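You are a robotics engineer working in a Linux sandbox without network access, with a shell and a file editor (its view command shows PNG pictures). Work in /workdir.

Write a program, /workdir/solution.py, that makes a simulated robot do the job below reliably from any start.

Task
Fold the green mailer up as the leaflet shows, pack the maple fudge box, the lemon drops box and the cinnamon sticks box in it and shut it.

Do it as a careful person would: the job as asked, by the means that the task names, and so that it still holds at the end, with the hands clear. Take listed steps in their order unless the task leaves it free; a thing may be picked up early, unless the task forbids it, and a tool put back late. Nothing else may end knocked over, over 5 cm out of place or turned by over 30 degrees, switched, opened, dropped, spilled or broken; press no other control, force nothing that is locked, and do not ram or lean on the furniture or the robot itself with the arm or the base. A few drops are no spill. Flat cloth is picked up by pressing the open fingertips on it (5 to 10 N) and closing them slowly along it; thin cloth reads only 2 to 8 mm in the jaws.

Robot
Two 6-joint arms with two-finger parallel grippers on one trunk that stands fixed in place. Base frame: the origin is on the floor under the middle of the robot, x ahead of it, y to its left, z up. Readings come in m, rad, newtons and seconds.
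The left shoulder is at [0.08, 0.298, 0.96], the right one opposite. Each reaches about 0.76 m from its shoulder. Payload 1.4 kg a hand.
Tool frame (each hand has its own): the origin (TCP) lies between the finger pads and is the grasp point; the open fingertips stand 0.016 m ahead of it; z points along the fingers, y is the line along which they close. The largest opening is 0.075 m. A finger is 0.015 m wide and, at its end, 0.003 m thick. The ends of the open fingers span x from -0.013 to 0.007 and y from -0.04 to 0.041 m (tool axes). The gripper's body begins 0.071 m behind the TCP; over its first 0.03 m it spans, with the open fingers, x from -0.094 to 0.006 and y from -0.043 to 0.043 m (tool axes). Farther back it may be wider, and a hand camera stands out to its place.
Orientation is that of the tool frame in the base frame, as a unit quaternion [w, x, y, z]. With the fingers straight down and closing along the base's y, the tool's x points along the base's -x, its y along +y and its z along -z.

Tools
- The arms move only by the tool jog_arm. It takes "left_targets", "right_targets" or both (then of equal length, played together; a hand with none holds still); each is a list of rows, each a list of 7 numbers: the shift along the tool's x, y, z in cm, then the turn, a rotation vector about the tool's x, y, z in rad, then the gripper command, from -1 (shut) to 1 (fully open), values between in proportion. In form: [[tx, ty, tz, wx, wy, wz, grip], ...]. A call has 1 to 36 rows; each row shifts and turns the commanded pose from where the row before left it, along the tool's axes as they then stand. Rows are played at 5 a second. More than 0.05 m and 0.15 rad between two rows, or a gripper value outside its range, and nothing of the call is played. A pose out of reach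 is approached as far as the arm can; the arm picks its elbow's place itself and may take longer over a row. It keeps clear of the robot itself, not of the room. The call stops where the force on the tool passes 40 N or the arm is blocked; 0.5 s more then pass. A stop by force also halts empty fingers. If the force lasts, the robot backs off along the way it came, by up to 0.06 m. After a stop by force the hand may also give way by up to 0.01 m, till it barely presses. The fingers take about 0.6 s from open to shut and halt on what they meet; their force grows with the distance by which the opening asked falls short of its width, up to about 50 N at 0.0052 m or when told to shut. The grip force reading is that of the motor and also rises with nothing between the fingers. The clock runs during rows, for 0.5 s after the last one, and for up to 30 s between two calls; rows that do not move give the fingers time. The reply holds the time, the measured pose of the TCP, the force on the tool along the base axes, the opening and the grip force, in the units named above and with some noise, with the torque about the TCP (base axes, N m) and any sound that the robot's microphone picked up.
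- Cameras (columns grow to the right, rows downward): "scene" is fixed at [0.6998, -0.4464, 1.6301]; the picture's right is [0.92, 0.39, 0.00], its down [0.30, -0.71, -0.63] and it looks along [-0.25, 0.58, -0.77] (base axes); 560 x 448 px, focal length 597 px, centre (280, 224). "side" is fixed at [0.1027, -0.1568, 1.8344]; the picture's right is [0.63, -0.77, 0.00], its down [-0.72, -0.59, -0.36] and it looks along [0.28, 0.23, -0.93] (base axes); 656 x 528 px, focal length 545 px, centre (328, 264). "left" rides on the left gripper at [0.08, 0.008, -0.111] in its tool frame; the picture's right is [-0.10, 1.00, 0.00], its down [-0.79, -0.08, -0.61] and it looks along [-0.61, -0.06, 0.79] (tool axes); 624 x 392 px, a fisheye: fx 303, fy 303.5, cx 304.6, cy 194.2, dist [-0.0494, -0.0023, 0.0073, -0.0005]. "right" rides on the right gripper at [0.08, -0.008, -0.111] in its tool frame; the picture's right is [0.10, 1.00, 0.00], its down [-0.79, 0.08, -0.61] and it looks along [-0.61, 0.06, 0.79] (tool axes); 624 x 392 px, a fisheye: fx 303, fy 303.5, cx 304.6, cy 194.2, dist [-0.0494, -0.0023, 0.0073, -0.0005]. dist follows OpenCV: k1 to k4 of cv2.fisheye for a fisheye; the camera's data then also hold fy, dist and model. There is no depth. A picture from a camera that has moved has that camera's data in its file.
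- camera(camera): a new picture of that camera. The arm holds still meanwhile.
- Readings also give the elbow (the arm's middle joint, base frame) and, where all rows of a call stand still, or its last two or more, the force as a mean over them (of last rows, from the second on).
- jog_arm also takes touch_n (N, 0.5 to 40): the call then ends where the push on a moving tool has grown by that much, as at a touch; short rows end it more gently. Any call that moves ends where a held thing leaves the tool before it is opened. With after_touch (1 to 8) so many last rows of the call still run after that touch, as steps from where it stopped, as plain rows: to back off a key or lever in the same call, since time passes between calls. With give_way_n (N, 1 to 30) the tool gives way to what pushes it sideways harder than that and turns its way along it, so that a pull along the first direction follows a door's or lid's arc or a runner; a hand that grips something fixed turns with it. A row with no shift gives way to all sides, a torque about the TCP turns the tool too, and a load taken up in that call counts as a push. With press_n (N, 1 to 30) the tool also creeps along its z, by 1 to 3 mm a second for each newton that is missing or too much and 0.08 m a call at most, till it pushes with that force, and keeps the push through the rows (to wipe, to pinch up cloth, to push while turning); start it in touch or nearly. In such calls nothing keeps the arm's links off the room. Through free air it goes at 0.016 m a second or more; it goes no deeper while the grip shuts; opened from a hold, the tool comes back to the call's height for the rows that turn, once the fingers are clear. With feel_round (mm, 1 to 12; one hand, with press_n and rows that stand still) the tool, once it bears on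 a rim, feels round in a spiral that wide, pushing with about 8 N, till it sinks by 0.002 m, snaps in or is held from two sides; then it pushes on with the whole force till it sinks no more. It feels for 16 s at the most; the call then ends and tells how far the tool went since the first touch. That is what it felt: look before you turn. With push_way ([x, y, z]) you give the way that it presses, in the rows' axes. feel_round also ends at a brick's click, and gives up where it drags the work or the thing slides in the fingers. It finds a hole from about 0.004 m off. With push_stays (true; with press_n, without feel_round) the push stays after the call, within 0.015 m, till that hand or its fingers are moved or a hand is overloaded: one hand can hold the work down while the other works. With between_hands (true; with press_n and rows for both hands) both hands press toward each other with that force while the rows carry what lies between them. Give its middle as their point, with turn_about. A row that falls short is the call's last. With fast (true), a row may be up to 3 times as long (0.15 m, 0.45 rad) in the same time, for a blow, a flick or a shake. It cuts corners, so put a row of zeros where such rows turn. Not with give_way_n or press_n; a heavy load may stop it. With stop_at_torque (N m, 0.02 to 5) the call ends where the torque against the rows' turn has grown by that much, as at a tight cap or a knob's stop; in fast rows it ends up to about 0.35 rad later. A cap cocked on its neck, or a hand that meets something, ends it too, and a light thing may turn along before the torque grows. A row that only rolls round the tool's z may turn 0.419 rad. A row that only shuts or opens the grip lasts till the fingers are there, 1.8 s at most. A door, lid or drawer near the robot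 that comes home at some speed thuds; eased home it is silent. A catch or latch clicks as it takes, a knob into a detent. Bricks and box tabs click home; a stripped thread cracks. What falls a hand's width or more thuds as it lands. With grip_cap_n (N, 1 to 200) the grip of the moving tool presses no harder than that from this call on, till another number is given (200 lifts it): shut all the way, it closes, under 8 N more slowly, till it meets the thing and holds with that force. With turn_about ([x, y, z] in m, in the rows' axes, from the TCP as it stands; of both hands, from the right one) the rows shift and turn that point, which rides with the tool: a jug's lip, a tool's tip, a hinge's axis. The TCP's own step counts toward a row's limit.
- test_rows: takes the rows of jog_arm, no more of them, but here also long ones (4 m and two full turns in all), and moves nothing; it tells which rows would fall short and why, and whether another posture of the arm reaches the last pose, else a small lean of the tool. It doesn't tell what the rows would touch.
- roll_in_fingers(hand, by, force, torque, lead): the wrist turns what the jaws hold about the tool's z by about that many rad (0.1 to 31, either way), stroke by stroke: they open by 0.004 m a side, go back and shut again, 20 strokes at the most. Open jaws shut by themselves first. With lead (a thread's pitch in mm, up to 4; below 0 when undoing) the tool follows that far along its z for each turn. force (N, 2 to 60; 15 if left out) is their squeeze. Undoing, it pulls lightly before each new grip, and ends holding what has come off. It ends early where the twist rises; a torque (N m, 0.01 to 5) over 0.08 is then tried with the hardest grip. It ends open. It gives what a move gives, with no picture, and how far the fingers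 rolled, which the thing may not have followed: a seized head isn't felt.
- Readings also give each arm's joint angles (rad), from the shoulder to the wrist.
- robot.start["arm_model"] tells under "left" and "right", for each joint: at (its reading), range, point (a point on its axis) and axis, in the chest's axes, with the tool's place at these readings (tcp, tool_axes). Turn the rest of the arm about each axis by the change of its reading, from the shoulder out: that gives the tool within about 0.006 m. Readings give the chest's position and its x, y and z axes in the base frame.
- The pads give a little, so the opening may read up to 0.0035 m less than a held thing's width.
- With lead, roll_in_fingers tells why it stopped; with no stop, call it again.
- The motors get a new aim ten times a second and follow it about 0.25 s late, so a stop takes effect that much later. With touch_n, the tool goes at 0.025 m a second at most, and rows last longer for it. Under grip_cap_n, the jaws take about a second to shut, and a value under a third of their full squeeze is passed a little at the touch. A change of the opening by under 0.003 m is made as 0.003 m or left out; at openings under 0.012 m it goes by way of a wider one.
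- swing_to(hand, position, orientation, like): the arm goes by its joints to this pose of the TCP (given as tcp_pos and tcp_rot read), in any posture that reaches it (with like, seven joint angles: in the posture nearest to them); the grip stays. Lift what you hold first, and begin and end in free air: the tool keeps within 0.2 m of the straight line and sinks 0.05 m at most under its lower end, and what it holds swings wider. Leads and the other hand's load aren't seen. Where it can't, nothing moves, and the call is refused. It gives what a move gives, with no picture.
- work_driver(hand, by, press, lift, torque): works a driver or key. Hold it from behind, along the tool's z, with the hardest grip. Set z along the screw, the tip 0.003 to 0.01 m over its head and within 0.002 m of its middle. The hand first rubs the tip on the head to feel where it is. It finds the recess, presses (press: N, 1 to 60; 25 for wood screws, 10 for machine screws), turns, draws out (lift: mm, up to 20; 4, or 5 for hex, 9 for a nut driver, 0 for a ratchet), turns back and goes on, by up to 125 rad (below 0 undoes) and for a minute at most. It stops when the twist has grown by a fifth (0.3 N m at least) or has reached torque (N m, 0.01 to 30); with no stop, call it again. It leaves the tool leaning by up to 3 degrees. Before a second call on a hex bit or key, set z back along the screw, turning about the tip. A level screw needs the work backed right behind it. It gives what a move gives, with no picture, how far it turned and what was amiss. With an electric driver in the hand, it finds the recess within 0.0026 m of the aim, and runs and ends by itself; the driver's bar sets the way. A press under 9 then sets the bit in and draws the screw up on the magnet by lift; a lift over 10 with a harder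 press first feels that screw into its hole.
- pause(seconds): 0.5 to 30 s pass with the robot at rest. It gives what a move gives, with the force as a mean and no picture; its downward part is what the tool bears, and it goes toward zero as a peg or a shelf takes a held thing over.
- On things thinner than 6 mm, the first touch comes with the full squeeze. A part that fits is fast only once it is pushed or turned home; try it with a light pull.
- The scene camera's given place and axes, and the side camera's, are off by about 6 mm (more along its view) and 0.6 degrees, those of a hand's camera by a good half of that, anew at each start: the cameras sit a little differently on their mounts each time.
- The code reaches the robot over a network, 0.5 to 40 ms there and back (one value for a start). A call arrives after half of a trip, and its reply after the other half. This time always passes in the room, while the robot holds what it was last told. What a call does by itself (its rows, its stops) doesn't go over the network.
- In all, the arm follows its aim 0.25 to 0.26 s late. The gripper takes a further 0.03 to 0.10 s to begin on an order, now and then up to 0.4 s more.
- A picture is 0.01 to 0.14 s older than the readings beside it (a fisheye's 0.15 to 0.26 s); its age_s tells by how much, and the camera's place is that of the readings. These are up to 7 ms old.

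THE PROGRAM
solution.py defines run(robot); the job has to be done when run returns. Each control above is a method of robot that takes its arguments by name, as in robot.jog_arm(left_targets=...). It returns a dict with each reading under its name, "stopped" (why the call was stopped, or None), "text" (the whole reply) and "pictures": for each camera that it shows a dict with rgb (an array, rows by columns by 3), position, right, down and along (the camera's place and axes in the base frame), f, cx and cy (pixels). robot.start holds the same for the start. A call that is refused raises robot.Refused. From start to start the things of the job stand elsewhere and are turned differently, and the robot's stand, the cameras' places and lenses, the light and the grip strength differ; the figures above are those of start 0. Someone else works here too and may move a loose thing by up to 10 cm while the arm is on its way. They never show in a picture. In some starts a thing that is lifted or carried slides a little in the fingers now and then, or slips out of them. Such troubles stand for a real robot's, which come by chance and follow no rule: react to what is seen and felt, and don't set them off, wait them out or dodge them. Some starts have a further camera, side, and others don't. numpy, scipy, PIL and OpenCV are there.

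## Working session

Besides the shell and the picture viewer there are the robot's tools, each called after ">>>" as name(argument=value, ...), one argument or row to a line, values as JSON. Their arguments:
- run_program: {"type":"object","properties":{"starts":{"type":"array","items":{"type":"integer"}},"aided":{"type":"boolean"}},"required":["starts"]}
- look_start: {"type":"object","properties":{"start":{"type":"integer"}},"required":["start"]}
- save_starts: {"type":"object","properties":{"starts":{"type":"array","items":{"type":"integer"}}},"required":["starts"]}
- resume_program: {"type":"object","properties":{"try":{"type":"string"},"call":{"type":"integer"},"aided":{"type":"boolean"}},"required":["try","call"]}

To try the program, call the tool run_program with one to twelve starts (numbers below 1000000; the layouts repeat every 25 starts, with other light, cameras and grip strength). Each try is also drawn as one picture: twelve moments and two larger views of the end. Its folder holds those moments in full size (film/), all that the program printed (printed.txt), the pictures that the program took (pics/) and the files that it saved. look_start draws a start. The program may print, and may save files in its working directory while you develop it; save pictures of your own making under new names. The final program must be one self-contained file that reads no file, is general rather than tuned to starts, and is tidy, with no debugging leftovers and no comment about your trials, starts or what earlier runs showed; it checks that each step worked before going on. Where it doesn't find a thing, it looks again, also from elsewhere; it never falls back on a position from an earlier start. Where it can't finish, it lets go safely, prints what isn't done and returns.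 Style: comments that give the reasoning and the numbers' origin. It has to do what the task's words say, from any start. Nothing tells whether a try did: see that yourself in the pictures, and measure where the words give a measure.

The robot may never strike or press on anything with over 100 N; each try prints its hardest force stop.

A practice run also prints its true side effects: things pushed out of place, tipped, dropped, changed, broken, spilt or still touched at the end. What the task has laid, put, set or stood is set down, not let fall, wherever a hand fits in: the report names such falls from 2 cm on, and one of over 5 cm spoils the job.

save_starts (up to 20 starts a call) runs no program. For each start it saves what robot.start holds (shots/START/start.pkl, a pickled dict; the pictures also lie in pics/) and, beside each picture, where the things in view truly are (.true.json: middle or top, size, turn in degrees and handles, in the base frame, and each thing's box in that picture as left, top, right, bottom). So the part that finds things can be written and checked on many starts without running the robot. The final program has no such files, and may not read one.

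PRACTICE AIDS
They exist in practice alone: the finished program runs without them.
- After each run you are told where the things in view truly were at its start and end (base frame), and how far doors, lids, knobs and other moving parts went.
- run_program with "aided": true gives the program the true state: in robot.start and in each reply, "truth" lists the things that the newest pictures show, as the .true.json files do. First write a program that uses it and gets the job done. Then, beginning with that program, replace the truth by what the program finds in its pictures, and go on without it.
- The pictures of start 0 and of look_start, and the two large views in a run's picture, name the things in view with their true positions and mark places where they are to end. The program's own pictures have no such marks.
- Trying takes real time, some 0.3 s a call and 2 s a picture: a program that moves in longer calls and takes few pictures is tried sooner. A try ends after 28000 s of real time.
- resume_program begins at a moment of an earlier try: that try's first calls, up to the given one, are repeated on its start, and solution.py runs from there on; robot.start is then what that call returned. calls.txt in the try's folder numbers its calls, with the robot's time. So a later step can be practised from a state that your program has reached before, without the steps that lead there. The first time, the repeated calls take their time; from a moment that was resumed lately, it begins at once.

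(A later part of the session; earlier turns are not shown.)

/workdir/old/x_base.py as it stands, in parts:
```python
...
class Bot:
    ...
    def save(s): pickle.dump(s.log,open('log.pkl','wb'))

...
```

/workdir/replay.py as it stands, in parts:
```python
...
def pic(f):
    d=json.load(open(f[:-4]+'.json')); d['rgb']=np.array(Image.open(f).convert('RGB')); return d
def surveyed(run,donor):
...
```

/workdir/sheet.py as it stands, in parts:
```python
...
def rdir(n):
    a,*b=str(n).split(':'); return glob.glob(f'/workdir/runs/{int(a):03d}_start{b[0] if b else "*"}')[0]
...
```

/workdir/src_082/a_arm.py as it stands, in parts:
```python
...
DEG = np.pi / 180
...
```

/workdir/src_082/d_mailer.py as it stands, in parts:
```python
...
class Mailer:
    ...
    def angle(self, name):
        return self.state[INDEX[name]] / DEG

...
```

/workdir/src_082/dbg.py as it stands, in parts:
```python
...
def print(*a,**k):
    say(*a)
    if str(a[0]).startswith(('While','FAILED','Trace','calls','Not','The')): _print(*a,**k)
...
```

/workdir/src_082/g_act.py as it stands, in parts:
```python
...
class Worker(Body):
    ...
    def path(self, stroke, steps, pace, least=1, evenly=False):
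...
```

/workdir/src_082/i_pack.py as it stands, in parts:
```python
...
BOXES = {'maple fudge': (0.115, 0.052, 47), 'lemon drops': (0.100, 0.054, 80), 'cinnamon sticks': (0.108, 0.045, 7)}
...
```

```bash
cd /workdir && python - <<'E'
from PIL import Image,ImageDraw
ns=[724,758,821,981,1061,1141,1254,1331,1408,1533,1606,1639,1672,1682,1687,1692,1709,1757,1856,1892]
W=Image.new('RGB',(1900,1200))
for i,n in enumerate(ns):
    im=Image.open(f'runs/082_start155/pics/{n:03d}_scene.png').convert('RGB').crop((190,130,480,360)).resize((380,300)); ImageDraw.Draw(im).text((3,3),str(n),fill='yellow'); W.paste(im,((i%5)*380,(i//5)*300))
W.save('v/s.png')
E
sed -n 1,20p src/k_folds.py; sed -n 44,70p src/k_folds.py; sed -n 1,26p src/f_things.py; grep -n "def view_from" -A30 src/*.py | cut -d- -f3-; grep -n "def expect" -A12 src/f_see.py; grep -n "def stir" -A14 src/f_see.py;  grep -n "def askew" -A14 src/f_see.py; grep -n "tint" src/f_see.py; awk '$1>1540 && $1<1660' runs/082_start155/calls.txt | cut -d' ' -f1,2,4- | tr '\n' ';'
```

```text
# --------------------------------------------------- the folds, in their order
class Fold:
    """The work on one crease: its strokes, how they are played, the angles that they leave and the least that will do."""

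    def __init__(self, name, least, act, jobs, result, holds=None, hands=HANDS, locks=False, easing=0):
        self.name, self.least, self.act, self.jobs = name, least, act, jobs
        self.result, self.holds, self.hands, self.locks = result, holds, hands, locks
        self.easing = easing    # where pictures hardly tell the angle, the stroke is made once for certain, and so much less will do with each try

    def done(self, mailer, tries):
        return bool(tries or not self.easing) and mailer.angle(self.name) >= self.least - self.easing * tries


def strip_holds(m):
    return hold_jobs(m, -1) + hold_jobs(m, 1)


def strip_pinch(side):

BESIDE_FRONT = ('front ear L', 'front ear R', 'outer L', 'outer R', 'floor', 'front', 'table')
BESIDE_BACK = ('back ear L', 'back ear R', 'wing L', 'wing R', 'outer L', 'outer R', 'back', 'table')
# A wall is first raised by an ear: there, both fingertips find an edge.
FRONT = [Fold('front', 12, 'pinch_ear', lambda m: pinch_jobs(m, 'front', [(-105, -55), (105, -55)], BESIDE_FRONT), {'front': 20}),
         Fold('front', 55, 'raise_front', lambda m: pinch_jobs(m, 'front', [(x, -57.5) for x in (-70, -30, 30, 70)], BESIDE_FRONT, True), {'front': 73}),
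         strip_pinch('R')]
# The strips' ends are pinched up early, while nothing stands in the hand's way; the right one then also
# clears the boxes' board. Where a wall is folded nearly flat, its ears meet the side strips and are bent back.
WALLS = [strip_pinch('L'),
         Fold('back', 12, 'pinch_ear', lambda m: pinch_jobs(m, 'back', [(-108, 55), (108, 55)], BESIDE_BACK), {'back': 19}),
         Fold('back', 50, 'swing', lambda m: back_jobs(m, 128), {'back': 66, 'lid': 0}, strip_holds),
         Fold('back', 84, 'swing_over', lambda m: lid_jobs(m, 154), {'back': 91, 'lid': -31, **both_ears('back', -39)}, strip_holds, ['left']),
         Fold('front', 84, 'push_over', lambda m: front_jobs(m, 155), {'front': 93, **both_ears('front', -37)}, strip_holds, ['left']),
         *ear_folds('L', strip_holds, 'left', 78),
         *(Fold(wall, 86, 'nudge', lambda m, wall=wall: nudge_jobs(m, wall), {wall: 91}, strip_holds, ['left'], easing=1.5) for wall in ('back', 'front')),
         strip_fold('L', strip_holds, 'left')]
RIGHT_SIDE = [*ear_folds('R', side_wall_jobs, 'right', 89), strip_fold('R', side_wall_jobs, 'right')]
# The tuck flap is only half folded: its spring is what holds the lid shut.
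LID = [Fold('tuck', 55, 'swing', lambda m: tuck_jobs(m, 118), {'tuck': 69, 'lid': -38}, handle_jobs),
       wing_fold('L', 'left'), wing_fold('R', 'right'),
       Fold('lid', 85, 'shut', shut_jobs, {'lid': 91, 'tuck': 90, 'wing L': 95, 'wing R': 95})]


# ---------------------------------------------------------- where to work
GRAZE = 0.006    # the room's blocks are this much larger than the things, so a way may cut into them that far



# ------------------------------------------------- finding things on the table
def sweep(views, images, model, weights, centre, reach, cell, yaws, room=None):
    """Lays a model's points at every place of a grid, and sums the images' weighted values there. Gives the best sum and its place."""
    n, m = int(reach / cell), int(np.linalg.norm(model[:, :2], axis=1).max() / cell) + 1
    grid = centre[:2] + cell * np.mgrid[-n - m:n + m + 1, -n - m:n + m + 1].transpose(1, 2, 0)
    heights, level = np.unique(np.round(model[:, 2] / cell) * cell if np.ptp(model[:, 2]) > 0.02 else model[:, 2], return_inverse=True)
    layers = [sum(view.values(image, np.dstack([grid, np.full(grid.shape[:2], z)])) for view, image in zip(views, images)) for z in heights]
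    middles = np.dstack([grid, np.full(grid.shape[:2], ON_BOARD)])[m:-m, m:-m]
    barred = 0 if room is None else (room.inland(middles) < 0.01) | (room.gap(middles) < 0.012)    # off the table, or in something else
    best = -np.inf, None
    for yaw in yaws:
        cells = m + np.round(model @ turn(yaw * Z).T / cell).astype(int)
        sums = sum(w * layers[k][i:i + 2 * n + 1, j:j + 2 * n + 1] for w, k, (i, j, _) in zip(weights, level, cells)) - 9 * barred
        i, j = np.unravel_index(sums.argmax(), sums.shape)
        if sums[i, j] > best[0]:
            best = sums[i, j], np.r_[grid[m + i, m + j], yaw]
    return best


def search(views, images, model, weights, centre, reach, cell, yaws, room=None):
    _, place = sweep(views, images, model, weights, centre, reach, cell, yaws, room)
    return sweep(views, images, model, weights, place, 1.5 * cell, cell / 3, place[2] + (yaws[1] - yaws[0]) * np.linspace(-1, 1, 9))


src/g_act.py:112:    def view_from(self, hands, target, distances, aim=0.3, slant=0.0):
        """Brings a hand's camera to look at a point, so many rad beyond its own fingertips. Gives that hand, if any has room."""
        options = np.tile(spread(-Z, 50, 12, 12), (len(distances), 1, 1))
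        sight = turn([0, aim, 0]) @ unit(-LENS * [1, 0, 1])
        tips = LENS * [1, 0, 1] + np.repeat(distances, len(options) // len(distances))[:, None] * sight
        # no card may stand between the fingers either, for they may shut as the hand goes on
        steps, strokes = [Step(target, opening, self.mailer) for opening in (FULL_OPEN, FULL_OPEN / 2, 0)], []
        for hand in hands:
            effort = 0.0005 * np.abs(inverse(hand, *steps[0].pose(options, tips)) - self.arms[hand].q_read).sum(1)
            job = Job(steps, options, tips, effort + slant * (1 + (options @ sight)[:, 2]))
            strokes += best_strokes(self.room, [job], hand, np.zeros(3), self.bulk(other(hand)) if self.holder else None)
        for stroke in sorted(strokes, key=lambda s: -s.score):
            try:
                self.begin(stroke)
                return stroke.hand
            except Failed as trouble:
                print(f'While taking the camera round: {trouble}.')
        return None

    def note(self, *a):    #D
        pass    #D
297:    def expect(self, angles, size):
298-        for name, angle in angles.items():
299-            self.reset(INDEX[name], angle * DEG, size * DEG)
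300-
301-    def loosen(self, shift, angle):
302-        """The mailer may have slid by so many metres and turned by so many degrees."""
303-        for k, size in ((0, shift), (1, shift), (5, angle * DEG)):
304-            self.spread[k, k] += size ** 2
305-
306-    def moved_to(self, place):
307-        for k, value, size in zip((0, 1, 5), place, (0.008, 0.008, 0.07)):
308-            self.reset(k, value, size)
309-
339:    def stir(self, names):
340-        """Work on some creases may have shifted the mailer, and moved the others within their friction."""
341-        self.loosen(0.003, 1)
342-        near = [PANELS[name].parent for name in names] + [name for name in CREASES if PANELS[name].parent in names]
343-        for name in CREASES:
344-            self.spread[INDEX[name], INDEX[name]] += (DEG * (0.5 if name.startswith('top') else 4 if name in near else 1)) ** 2
345-
346-    def fork(self):
347-        twin = copy.copy(self)
348-        twin.state, twin.spread = self.state.copy(), self.spread.copy()
349-        return twin
350-
351-    def follow_arms(self):
352-        """As an arm moves on, the passing part of its errors is forgotten."""
353-        for hand, arm in self.arms.items():
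320:    def askew(self):
321-        """A twin for a blank that may lie with one side on the board or the boxes, and so some 5 degrees off level."""
322-        twin = self.fork()
323-        twin.stir(['top L', 'top R'])
324-        for k, size in ((2, 0.012), (3, 0.04), (4, 0.04)):
325-            twin.reset(k, 0, size)
326-        return twin
327-
328-    def flatten(self, point):
329-        """Fingertips press on the blank, and on the inner wall that may lie there."""
330-        name = 'inner ' + 'LR'[int(point[0] > 0)]
331-        self.pressed = {name: min(self.mailer.angle(name), 10)} if abs(point[0]) > 0.17 else {}    # what such a crease springs back to
332-        self.expect(dict.fromkeys(self.pressed, 0), 1)
333-        self.rest(True)
334-
26:        self.tint = (r - g + 1j * (g - b)) / (np.maximum(r, g) + 8)    # the colour without its brightness
33:    def like(self, tint, within):
35:        return np.clip(3 - 4 * np.abs(self.tint - tint) / within, -1, 1).astype(np.float32)
1541 1966.1 jog_arm;1542 1967.9 jog_arm;1543 1969.0 jog_arm;1544 1970.9 jog_arm;1545 1971.8 jog_arm;1546 1973.8 jog_arm;1547 1975.1 jog_arm;1548 1975.1 camera;1549 1975.1 camera;1550 1976.2 pause;1551 1976.2 camera;1552 1980.7 jog_arm;1553 1981.7 pause;1554 1981.7 camera;1555 1983.9 jog_arm;1556 1984.8 jog_arm;1557 1985.7 jog_arm;1558 1986.6 jog_arm;1559 1987.5 jog_arm;1560 1988.5 pause;1561 1989.6 jog_arm;1562 1990.5 jog_arm;1563 1991.4 jog_arm;1564 1992.6 jog_arm;1565 1993.6 jog_arm;1566 1995.0 jog_arm;1567 1996.0 jog_arm;1568 1997.4 jog_arm;1569 2000.9 pause;1570 2002.3 jog_arm;1571 2003.5 jog_arm;1572 2004.5 jog_arm;1573 2005.5 pause;1574 2006.5 pause;1575 2008.2 jog_arm;1576 2009.3 jog_arm;1577 2011.2 jog_arm;1578 2012.1 jog_arm;1579 2014.1 jog_arm;1580 2015.4 jog_arm;1581 2015.4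 camera;1582 2015.4 camera;1583 2016.5 pause;1584 2016.5 camera;1585 2021.1 jog_arm;1586 2022.1 pause;1587 2022.1 camera;1588 2024.4 jog_arm;1589 2025.3 jog_arm;1590 2026.2 jog_arm;1591 2027.1 jog_arm;1592 2028.0 jog_arm;1593 2029.0 pause;1594 2029.9 jog_arm;1595 2031.3 jog_arm;1596 2032.8 jog_arm;1597 2034.0 jog_arm;1598 2034.9 jog_arm;1599 2036.4 jog_arm;1600 2037.3 jog_arm;1601 2038.8 jog_arm;1602 2042.3 pause;1603 2043.7 jog_arm;1604 2044.4 jog_arm;1605 2045.3 jog_arm;1606 2046.3 pause;1607 2047.3 pause;1608 2049.0 jog_arm;1609 2050.2 jog_arm;1610 2052.1 jog_arm;1611 2053.0 jog_arm;1612 2054.9 jog_arm;1613 2056.2 jog_arm;1614 2056.2 camera;1615 2056.3 camera;1616 2057.3 pause;1617 2057.3 camera;1618 2058.5 jog_arm;1619 2060.4 jog_arm;1620 2061.7 jog_arm;1621 2067.1 jog_arm;1622 2068.1 pause;1623 2068.1 camera;1624 2068.1 camera;1625 2068.1 camera;1626 2069.8 jog_arm;1627 2070.8 pause;1628 2070.8 camera;1629 2070.8 camera;1630 2070.8 camera;1631 2072.7 jog_arm;1632 2073.7 pause;1633 2073.7 camera;1634 2073.7 camera;1635 2073.8 camera;1636 2094.2 pause;1637 2105.1 jog_arm;1638 2109.6 jog_arm;1639 2110.6 pause;1640 2110.6 camera;1641 2111.9 jog_arm;1642 2113.0 jog_arm;1643 2113.9 jog_arm;1644 2114.8 jog_arm;1645 2117.5 jog_arm;1646 2118.8 jog_arm;1647 2122.6 jog_arm;1648 2123.5 jog_arm;1649 2125.0 jog_arm;1650 2126.3 jog_arm;1651 2126.3 camera;1652 2126.3 camera;1653 2127.4 pause;1654 2127.4 camera;1655 2132.3 jog_arm;1656 2133.3 pause;1657 2133.3 camera;1658 2133.3 camera;1659 2133.3 camera;
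```

View /workdir/v/s.png

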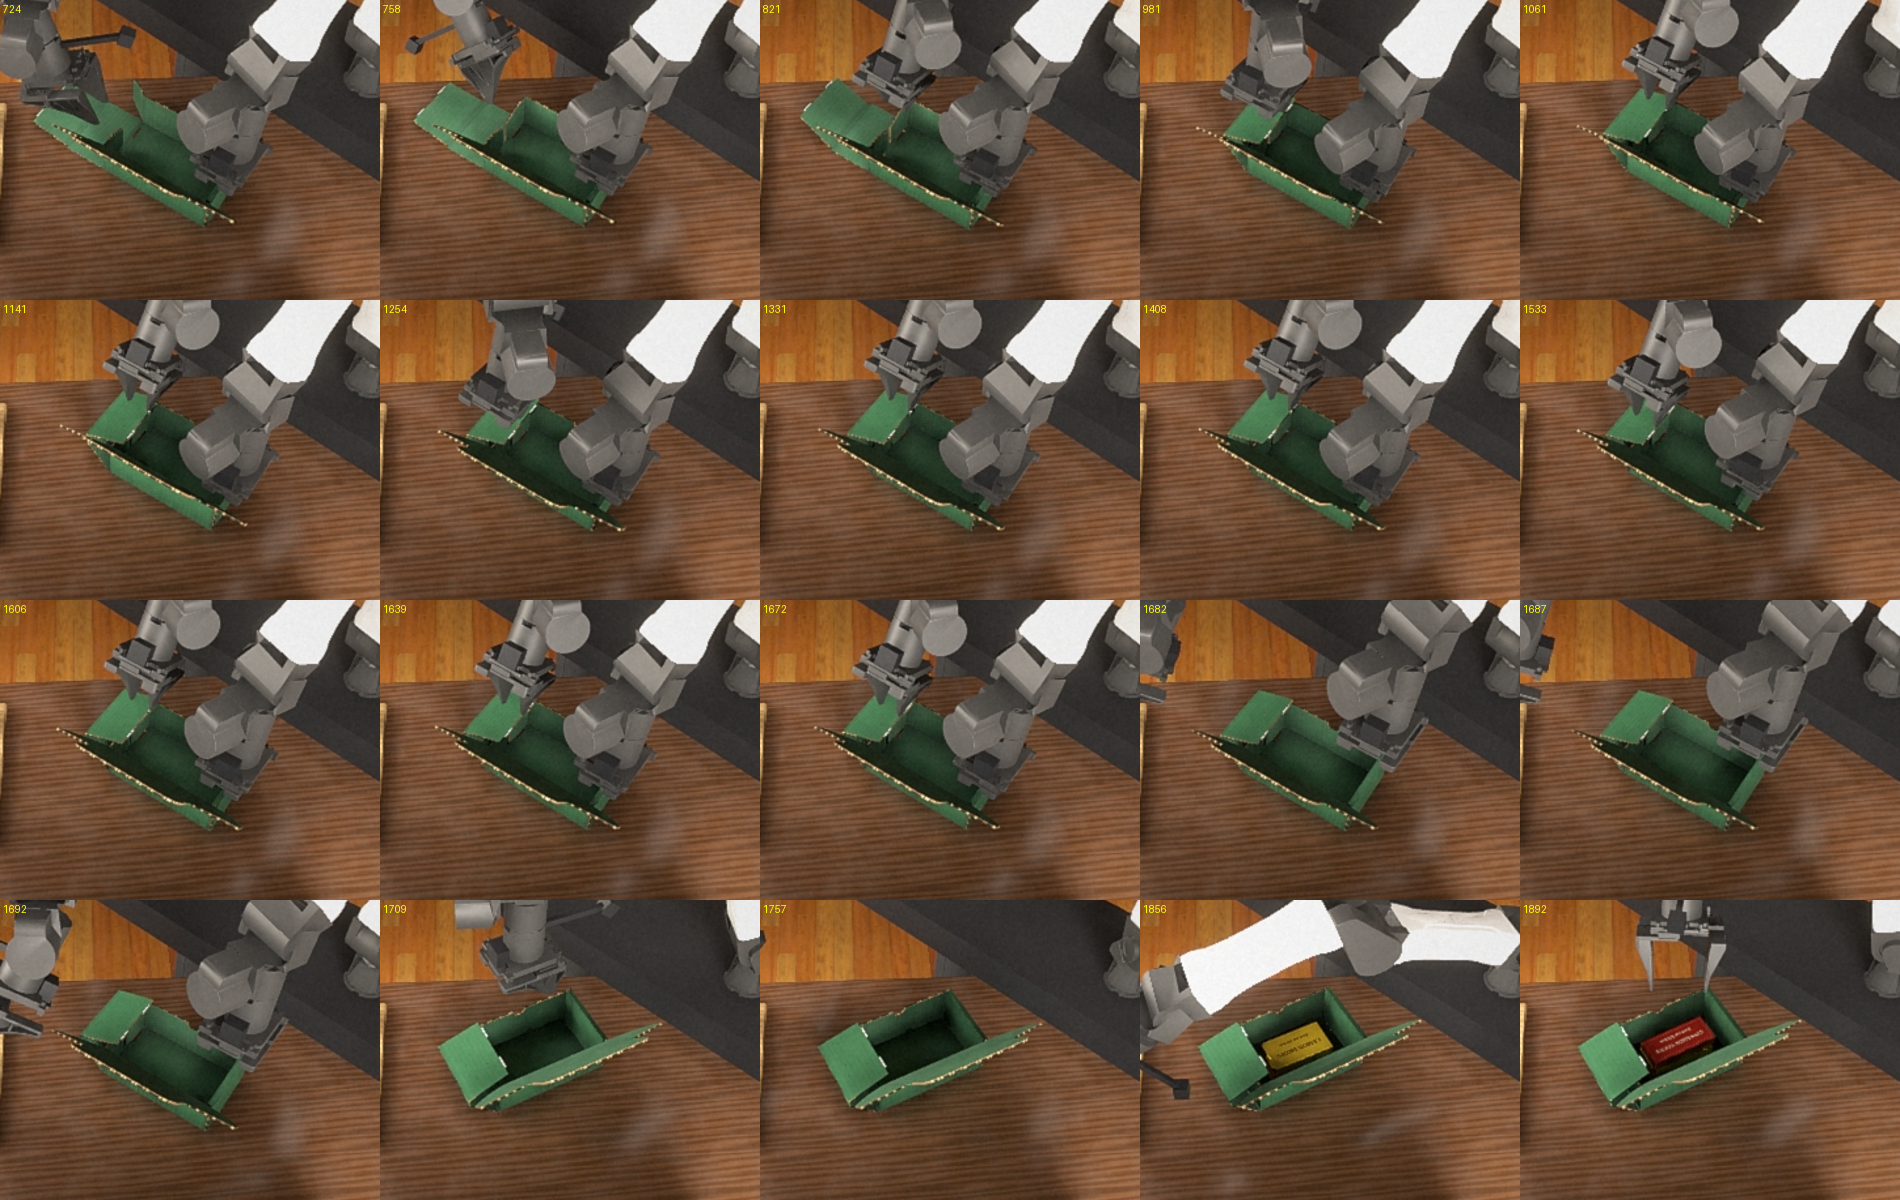

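```bash
cd /workdir && cat > t102.py <<'E'
from replay import *
import sys
D=rdir('82:159')
for f in sorted(glob.glob(D+'/pics/*.png')):
    p=pic(f); rgb=cv2.GaussianBlur(p['rgb'].astype(np.float32),(0,0),1); r,g,b=rgb.transpose(2,0,1); t=(r-g+1j*(g-b))/(np.maximum(r,g)+8)
    n=os.path.basename(f)
    pts={'021_side.png':dict(maple=(350,140),lemon=(306,150),cinn=(270,160),board=(330,178),table=(230,200)),
         '000_right.png':dict(maple=(270,10),lemon=(270,80),cinn=(265,145),board=(300,55),table=(200,100))}.get(n)
    if pts:
        for k,(x,y) in pts.items(): print(n,k,rgb[y,x].round(),round(float(t[y,x].real+t[y,x].imag),2),round(np.angle(t[y,x])/DEG))
print([(b.name,b.hue) for b in map(Box,BOXES)])
w=surveyed('82:159','77:84')
E
sed -i 's/^w=surveyed.*//' t102.py; OMP_NUM_THREADS=1 python t102.py; python - <<'E'
from PIL import Image
import numpy as np,cv2
W=Image.new('RGB',(1500,900))
for i,(f,c) in enumerate((('021_side',(230,110,400,212)),('000_right',(150,0,483,200)))):
    im=Image.open(f'/workdir/runs/082_start159/pics/{f}.png').convert('RGB').crop(c).resize((750,450)); W.paste(im,(0,450*i))
    a=np.array(im).astype(float); r,g,b=a.transpose(2,0,1); s=(r-b)/(np.maximum(r,g)+8)
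    W.paste(Image.fromarray(cv2.applyColorMap(np.clip((s-.3)/.4*255,0,255).astype(np.uint8),cv2.COLORMAP_JET)[...,::-1]),(750,450*i))
W.save('/workdir/v/s.png')
E
sed -n 14,48p src/f_see.py; sed -n 71,77p src/f_things.py; sed -n 118,146p src/n_job.py; sed -n 203,225p src/l_watch.py; grep -n "box_image" src/*.py; grep -n "def strip_jobs" -A42 src/h_jobs.py
```

```text
000_right.png maple [254 215 121] 0.51 67
000_right.png lemon [254 255 172] 0.31 90
000_right.png cinn [254 80 65] 0.72 5
000_right.png board [227 181 119] 0.46 53
000_right.png table [180 131 95] 0.45 37
021_side.png maple [235 214 153] 0.34 71
021_side.png lemon [234 234 180] 0.22 90
021_side.png cinn [237 163 147] 0.37 12
021_side.png board [197 174 117] 0.39 68
021_side.png table [177 142 112] 0.35 41
[('maple fudge', 47), ('lemon drops', 80), ('cinnamon sticks', 7)]
FINGER_OUTLINE = np.array([[6, 11.0, -19], [6, 7.9, -10], [5.5, 2.5, 16], [5.5, 0, 16], [-5, 0, 16], [-22.3, 0, -4], [-28, 0, -12]]) / 1000


class View:
    """A picture, and the camera's pose as the filter corrects it."""

    def __init__(self, name, picture, arms, state):
        self.name, self.data = name, picture
        r, g, b = np.moveaxis(gaussian_filter(picture['rgb'].astype(np.float32), (0.7, 0.7, 0)), -1, 0)
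        self.light = (r + g + b) / 3
        self.excess = g - (r + b) / 2
        self.green = (g - r) / (self.light + 15)    # card about 0.4, grey 0, wood below 0
        self.tint = (r - g + 1j * (g - b)) / (np.maximum(r, g) + 8)    # the colour without its brightness
        self.read = arms[name].seat if name in HANDS else camera_pose(picture)
        self.arms = {hand: (arm.q_read - arm.slack(), arm.width) for hand, arm in arms.items()}
        self.carried = arms[name].carried if name in HANDS else None
        self.place(state)
        self.depth = self.robot_depth()

    def like(self, tint, within):
        """From 1 for a colour down to -1 for any that is so far from it."""
        return np.clip(3 - 4 * np.abs(self.tint - tint) / within, -1, 1).astype(np.float32)

    def place(self, state):
        self.joints = {hand: q + state[LASTING[hand]] + state[PASSING[hand]] for hand, (q, _) in self.arms.items()}
        p, R = self.read
        if self.name in HANDS:
            self.tool = forward(self.name, self.joints[self.name])
            p, R = self.tool[0] + self.tool[1] @ p, self.tool[1] @ R
        mount = state[MOUNT[self.name]]
        self.eye, self.axes = p + R @ mount[:3], R @ turn(mount[3:])

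    def project(self, points):
        d = self.data
        x, y, z = np.moveaxis((points - self.eye) @ self.axes, -1, 0)
def find_board(views, near):
    """It is lighter than the table."""
    images = [np.clip(4 * np.log((view.light + 10) / 135), -1.5, 1.5) for view in views]
    rim, out = outline(*BOARD[:2], ON_BOARD)
    return search(views, images, *contrast(rim - 0.006 * out, rim + 0.008 * out), near, 0.13, 0.006, np.arange(0, 180, 4) * DEG)


    def pack(self, box, level):
        """Works on a box until the pictures show it inside the mailer."""
        doubted = False
        for _ in range(12):
            plan = Transfer(self.mailer, box, level).plan(self.room, self.mailer)
            if not plan and not doubted:    # it may only seem so
                doubted = True
                self.locate(box, True)
                continue
            if not plan:
                moves = (self.relocate(packing_places, self.boxes[:n]) for n in range(len(self.boxes), level, -1))
                if not (self.free(box) or any(moves) or self.dare()):
                    break
                continue
            fetch, put = plan
            print(f'--- {box.name} {fetch.hand} {fetch.score * 1000:.0f}', put.steps[0].mailer is not None)    #D
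            try:
                self.lift_box(fetch, box)
                put.shift_load((fetch.tip - put.tip) @ put.R[0])
                self.set_box(put, box)
            except Failed as trouble:
                print(f'While packing the {box.name} box: {trouble}.')
                self.unload(fetch, box)
            self.review(fetch.hand, {})
            self.locate(box)
            if box.packed:
                return
        raise Failed(f'the {box.name} box is not in the mailer')


    def aim_at(self, box, stroke):
        """Has a look from above a box, and aims the stroke anew."""
        views = self.views([stroke.hand, *FIXED])
        score, place = find_box(views, box, box.place, 0.11, [box.bottom], self.room)
        score, place = fit_box(views[0], box, place if score > 0.7 else box.place)
        place[2] += np.pi * round((stroke.place[2] - place[2]) / np.pi)
        self.aimed(box, score, place)    #D
        seen = score > 0.15 and np.linalg.norm((place - stroke.place) / [0.028, 0.028, 0.3]) < 1
        self.missed = not seen and not self.missed
        if self.missed:
            raise Moved('it is not where it was')
        if seen:
            box.place = stroke.place = place
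src/f_things.py:94:def box_image(view, box, shade=False):
src/f_things.py:103:        return [cv2.morphologyEx(box_image(view, box, shade), cv2.MORPH_CLOSE, np.ones((5, 5))) for view in views]
src/f_things.py:130:    image, (rim, out) = box_image(view, box), face_outlines(box, (view.eye - np.r_[place[:2], box.bottom]) @ axes_of(place))
src/f_things.py:145:    image, (rim, out) = box_image(view, box), face_outlines(box, (view.eye - origin) @ axes)
182:def strip_jobs(m, side):
183-    """One finger raises a side strip and tips its inner wall over; the other then comes down outside the outer wall."""
184-    s, (outer, top, inner) = SIDES[side], (f'{part} {side}' for part in ('outer', 'top', 'inner'))
185-    ears = {f'{wall} ear {side}': 90 for wall in ('front', 'back')}
186-    now, touch, jobs = m.angle(inner) + m.angle(top), (outer, top, inner, *ears), []
187-    options, low = family(X, range(-30, 31, 10), [0]), np.clip(70 * np.sin(now * DEG) - 2, 5, 7)
188-    for y in (-15, 0, 15):
189-        arc = [pushing(m.bent({**ears, outer: a, top: b / 2, inner: b / 2}), inner, s * r, y, opening, touch, swing=turn(s * Y * lean * DEG))
190-               for a, b, r, opening, lean in STRIP_WAY]
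191-        if now < 60:    # the fingertip goes in under the inner wall's edge, clear of the table, on which it would jam
192-            way = [Step(m.at(s * x, y, z), 0, m.bent({inner: b, top: 0}), ('table', inner), None, arc[0].swing)
193-                   for x, z, b in ((256, low, now), (234, low, max(now, 25)), (224, 17, 40), (214, 32, 55))] + arc
194-            first = [way[0].but(point=way[0].point + 0.04 * Z, mailer=m, touch=()), way[0].but(point=m.at(s * 256, y, -2), force=-3 * Z)]
195-        else:    # a strip that has come undone is still curled: the outer finger raises it by its outer wall
196-            way = []
197-            for a, opening, lean in [(a, FULL_OPEN, 45) for a in np.linspace(max(m.angle(outer) - 15, 8), 91, 5)] + [(91, 0.062, 20), (91, 0.052, 0)]:
198-                bent, swing = m.bent({**ears, outer: a, inner: m.angle(inner) + 20 * (lean < 20)}), turn(s * Y * lean * DEG)
199-                way.append(Step(bent.on(outer, s * 152, y, -1.5) - s * opening * swing @ X, opening, bent, ('table', *touch), None, swing))
200-            way += arc[-4:]
201-            first = [way[0].but(back=0.06, mailer=m, touch=()), way[0]]
202-        steps = [*first, *way, Step(arc[-1].point + [-s * 0.01, 0, 0.065], 0.03, arc[-1].mailer)]
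203-        jobs.append(Job(steps, options, finger_tips(options, -s * X), 0.00005 * from_upright(options)))
204-    return jobs
205-
206-
207-def wall_jobs(m, side):
208-    """The jaws take a finished side wall from above: the mailer's best handle."""
209-    strip = [f'{part} {side}' for part in ('outer', 'top', 'inner', 'front ear', 'back ear')]
210-    options = family(X, range(-40, 41, 10), [0])
211-    jobs = []
212-    for y in (0, -25, -40):
213-        down = Step(m.at(SIDES[side] * 90, y, 50), WALL, m, strip, force=-6 * Z, shut=True)
214-        around = down.but(opening=0.035, force=0 * Z, shut=False)
215-        jobs.append(Job([around.but(point=down.point + 0.06 * Z, touch=()), around, down], options, 0 * Z, 0.00005 * from_upright(options)))
216-    return jobs
```

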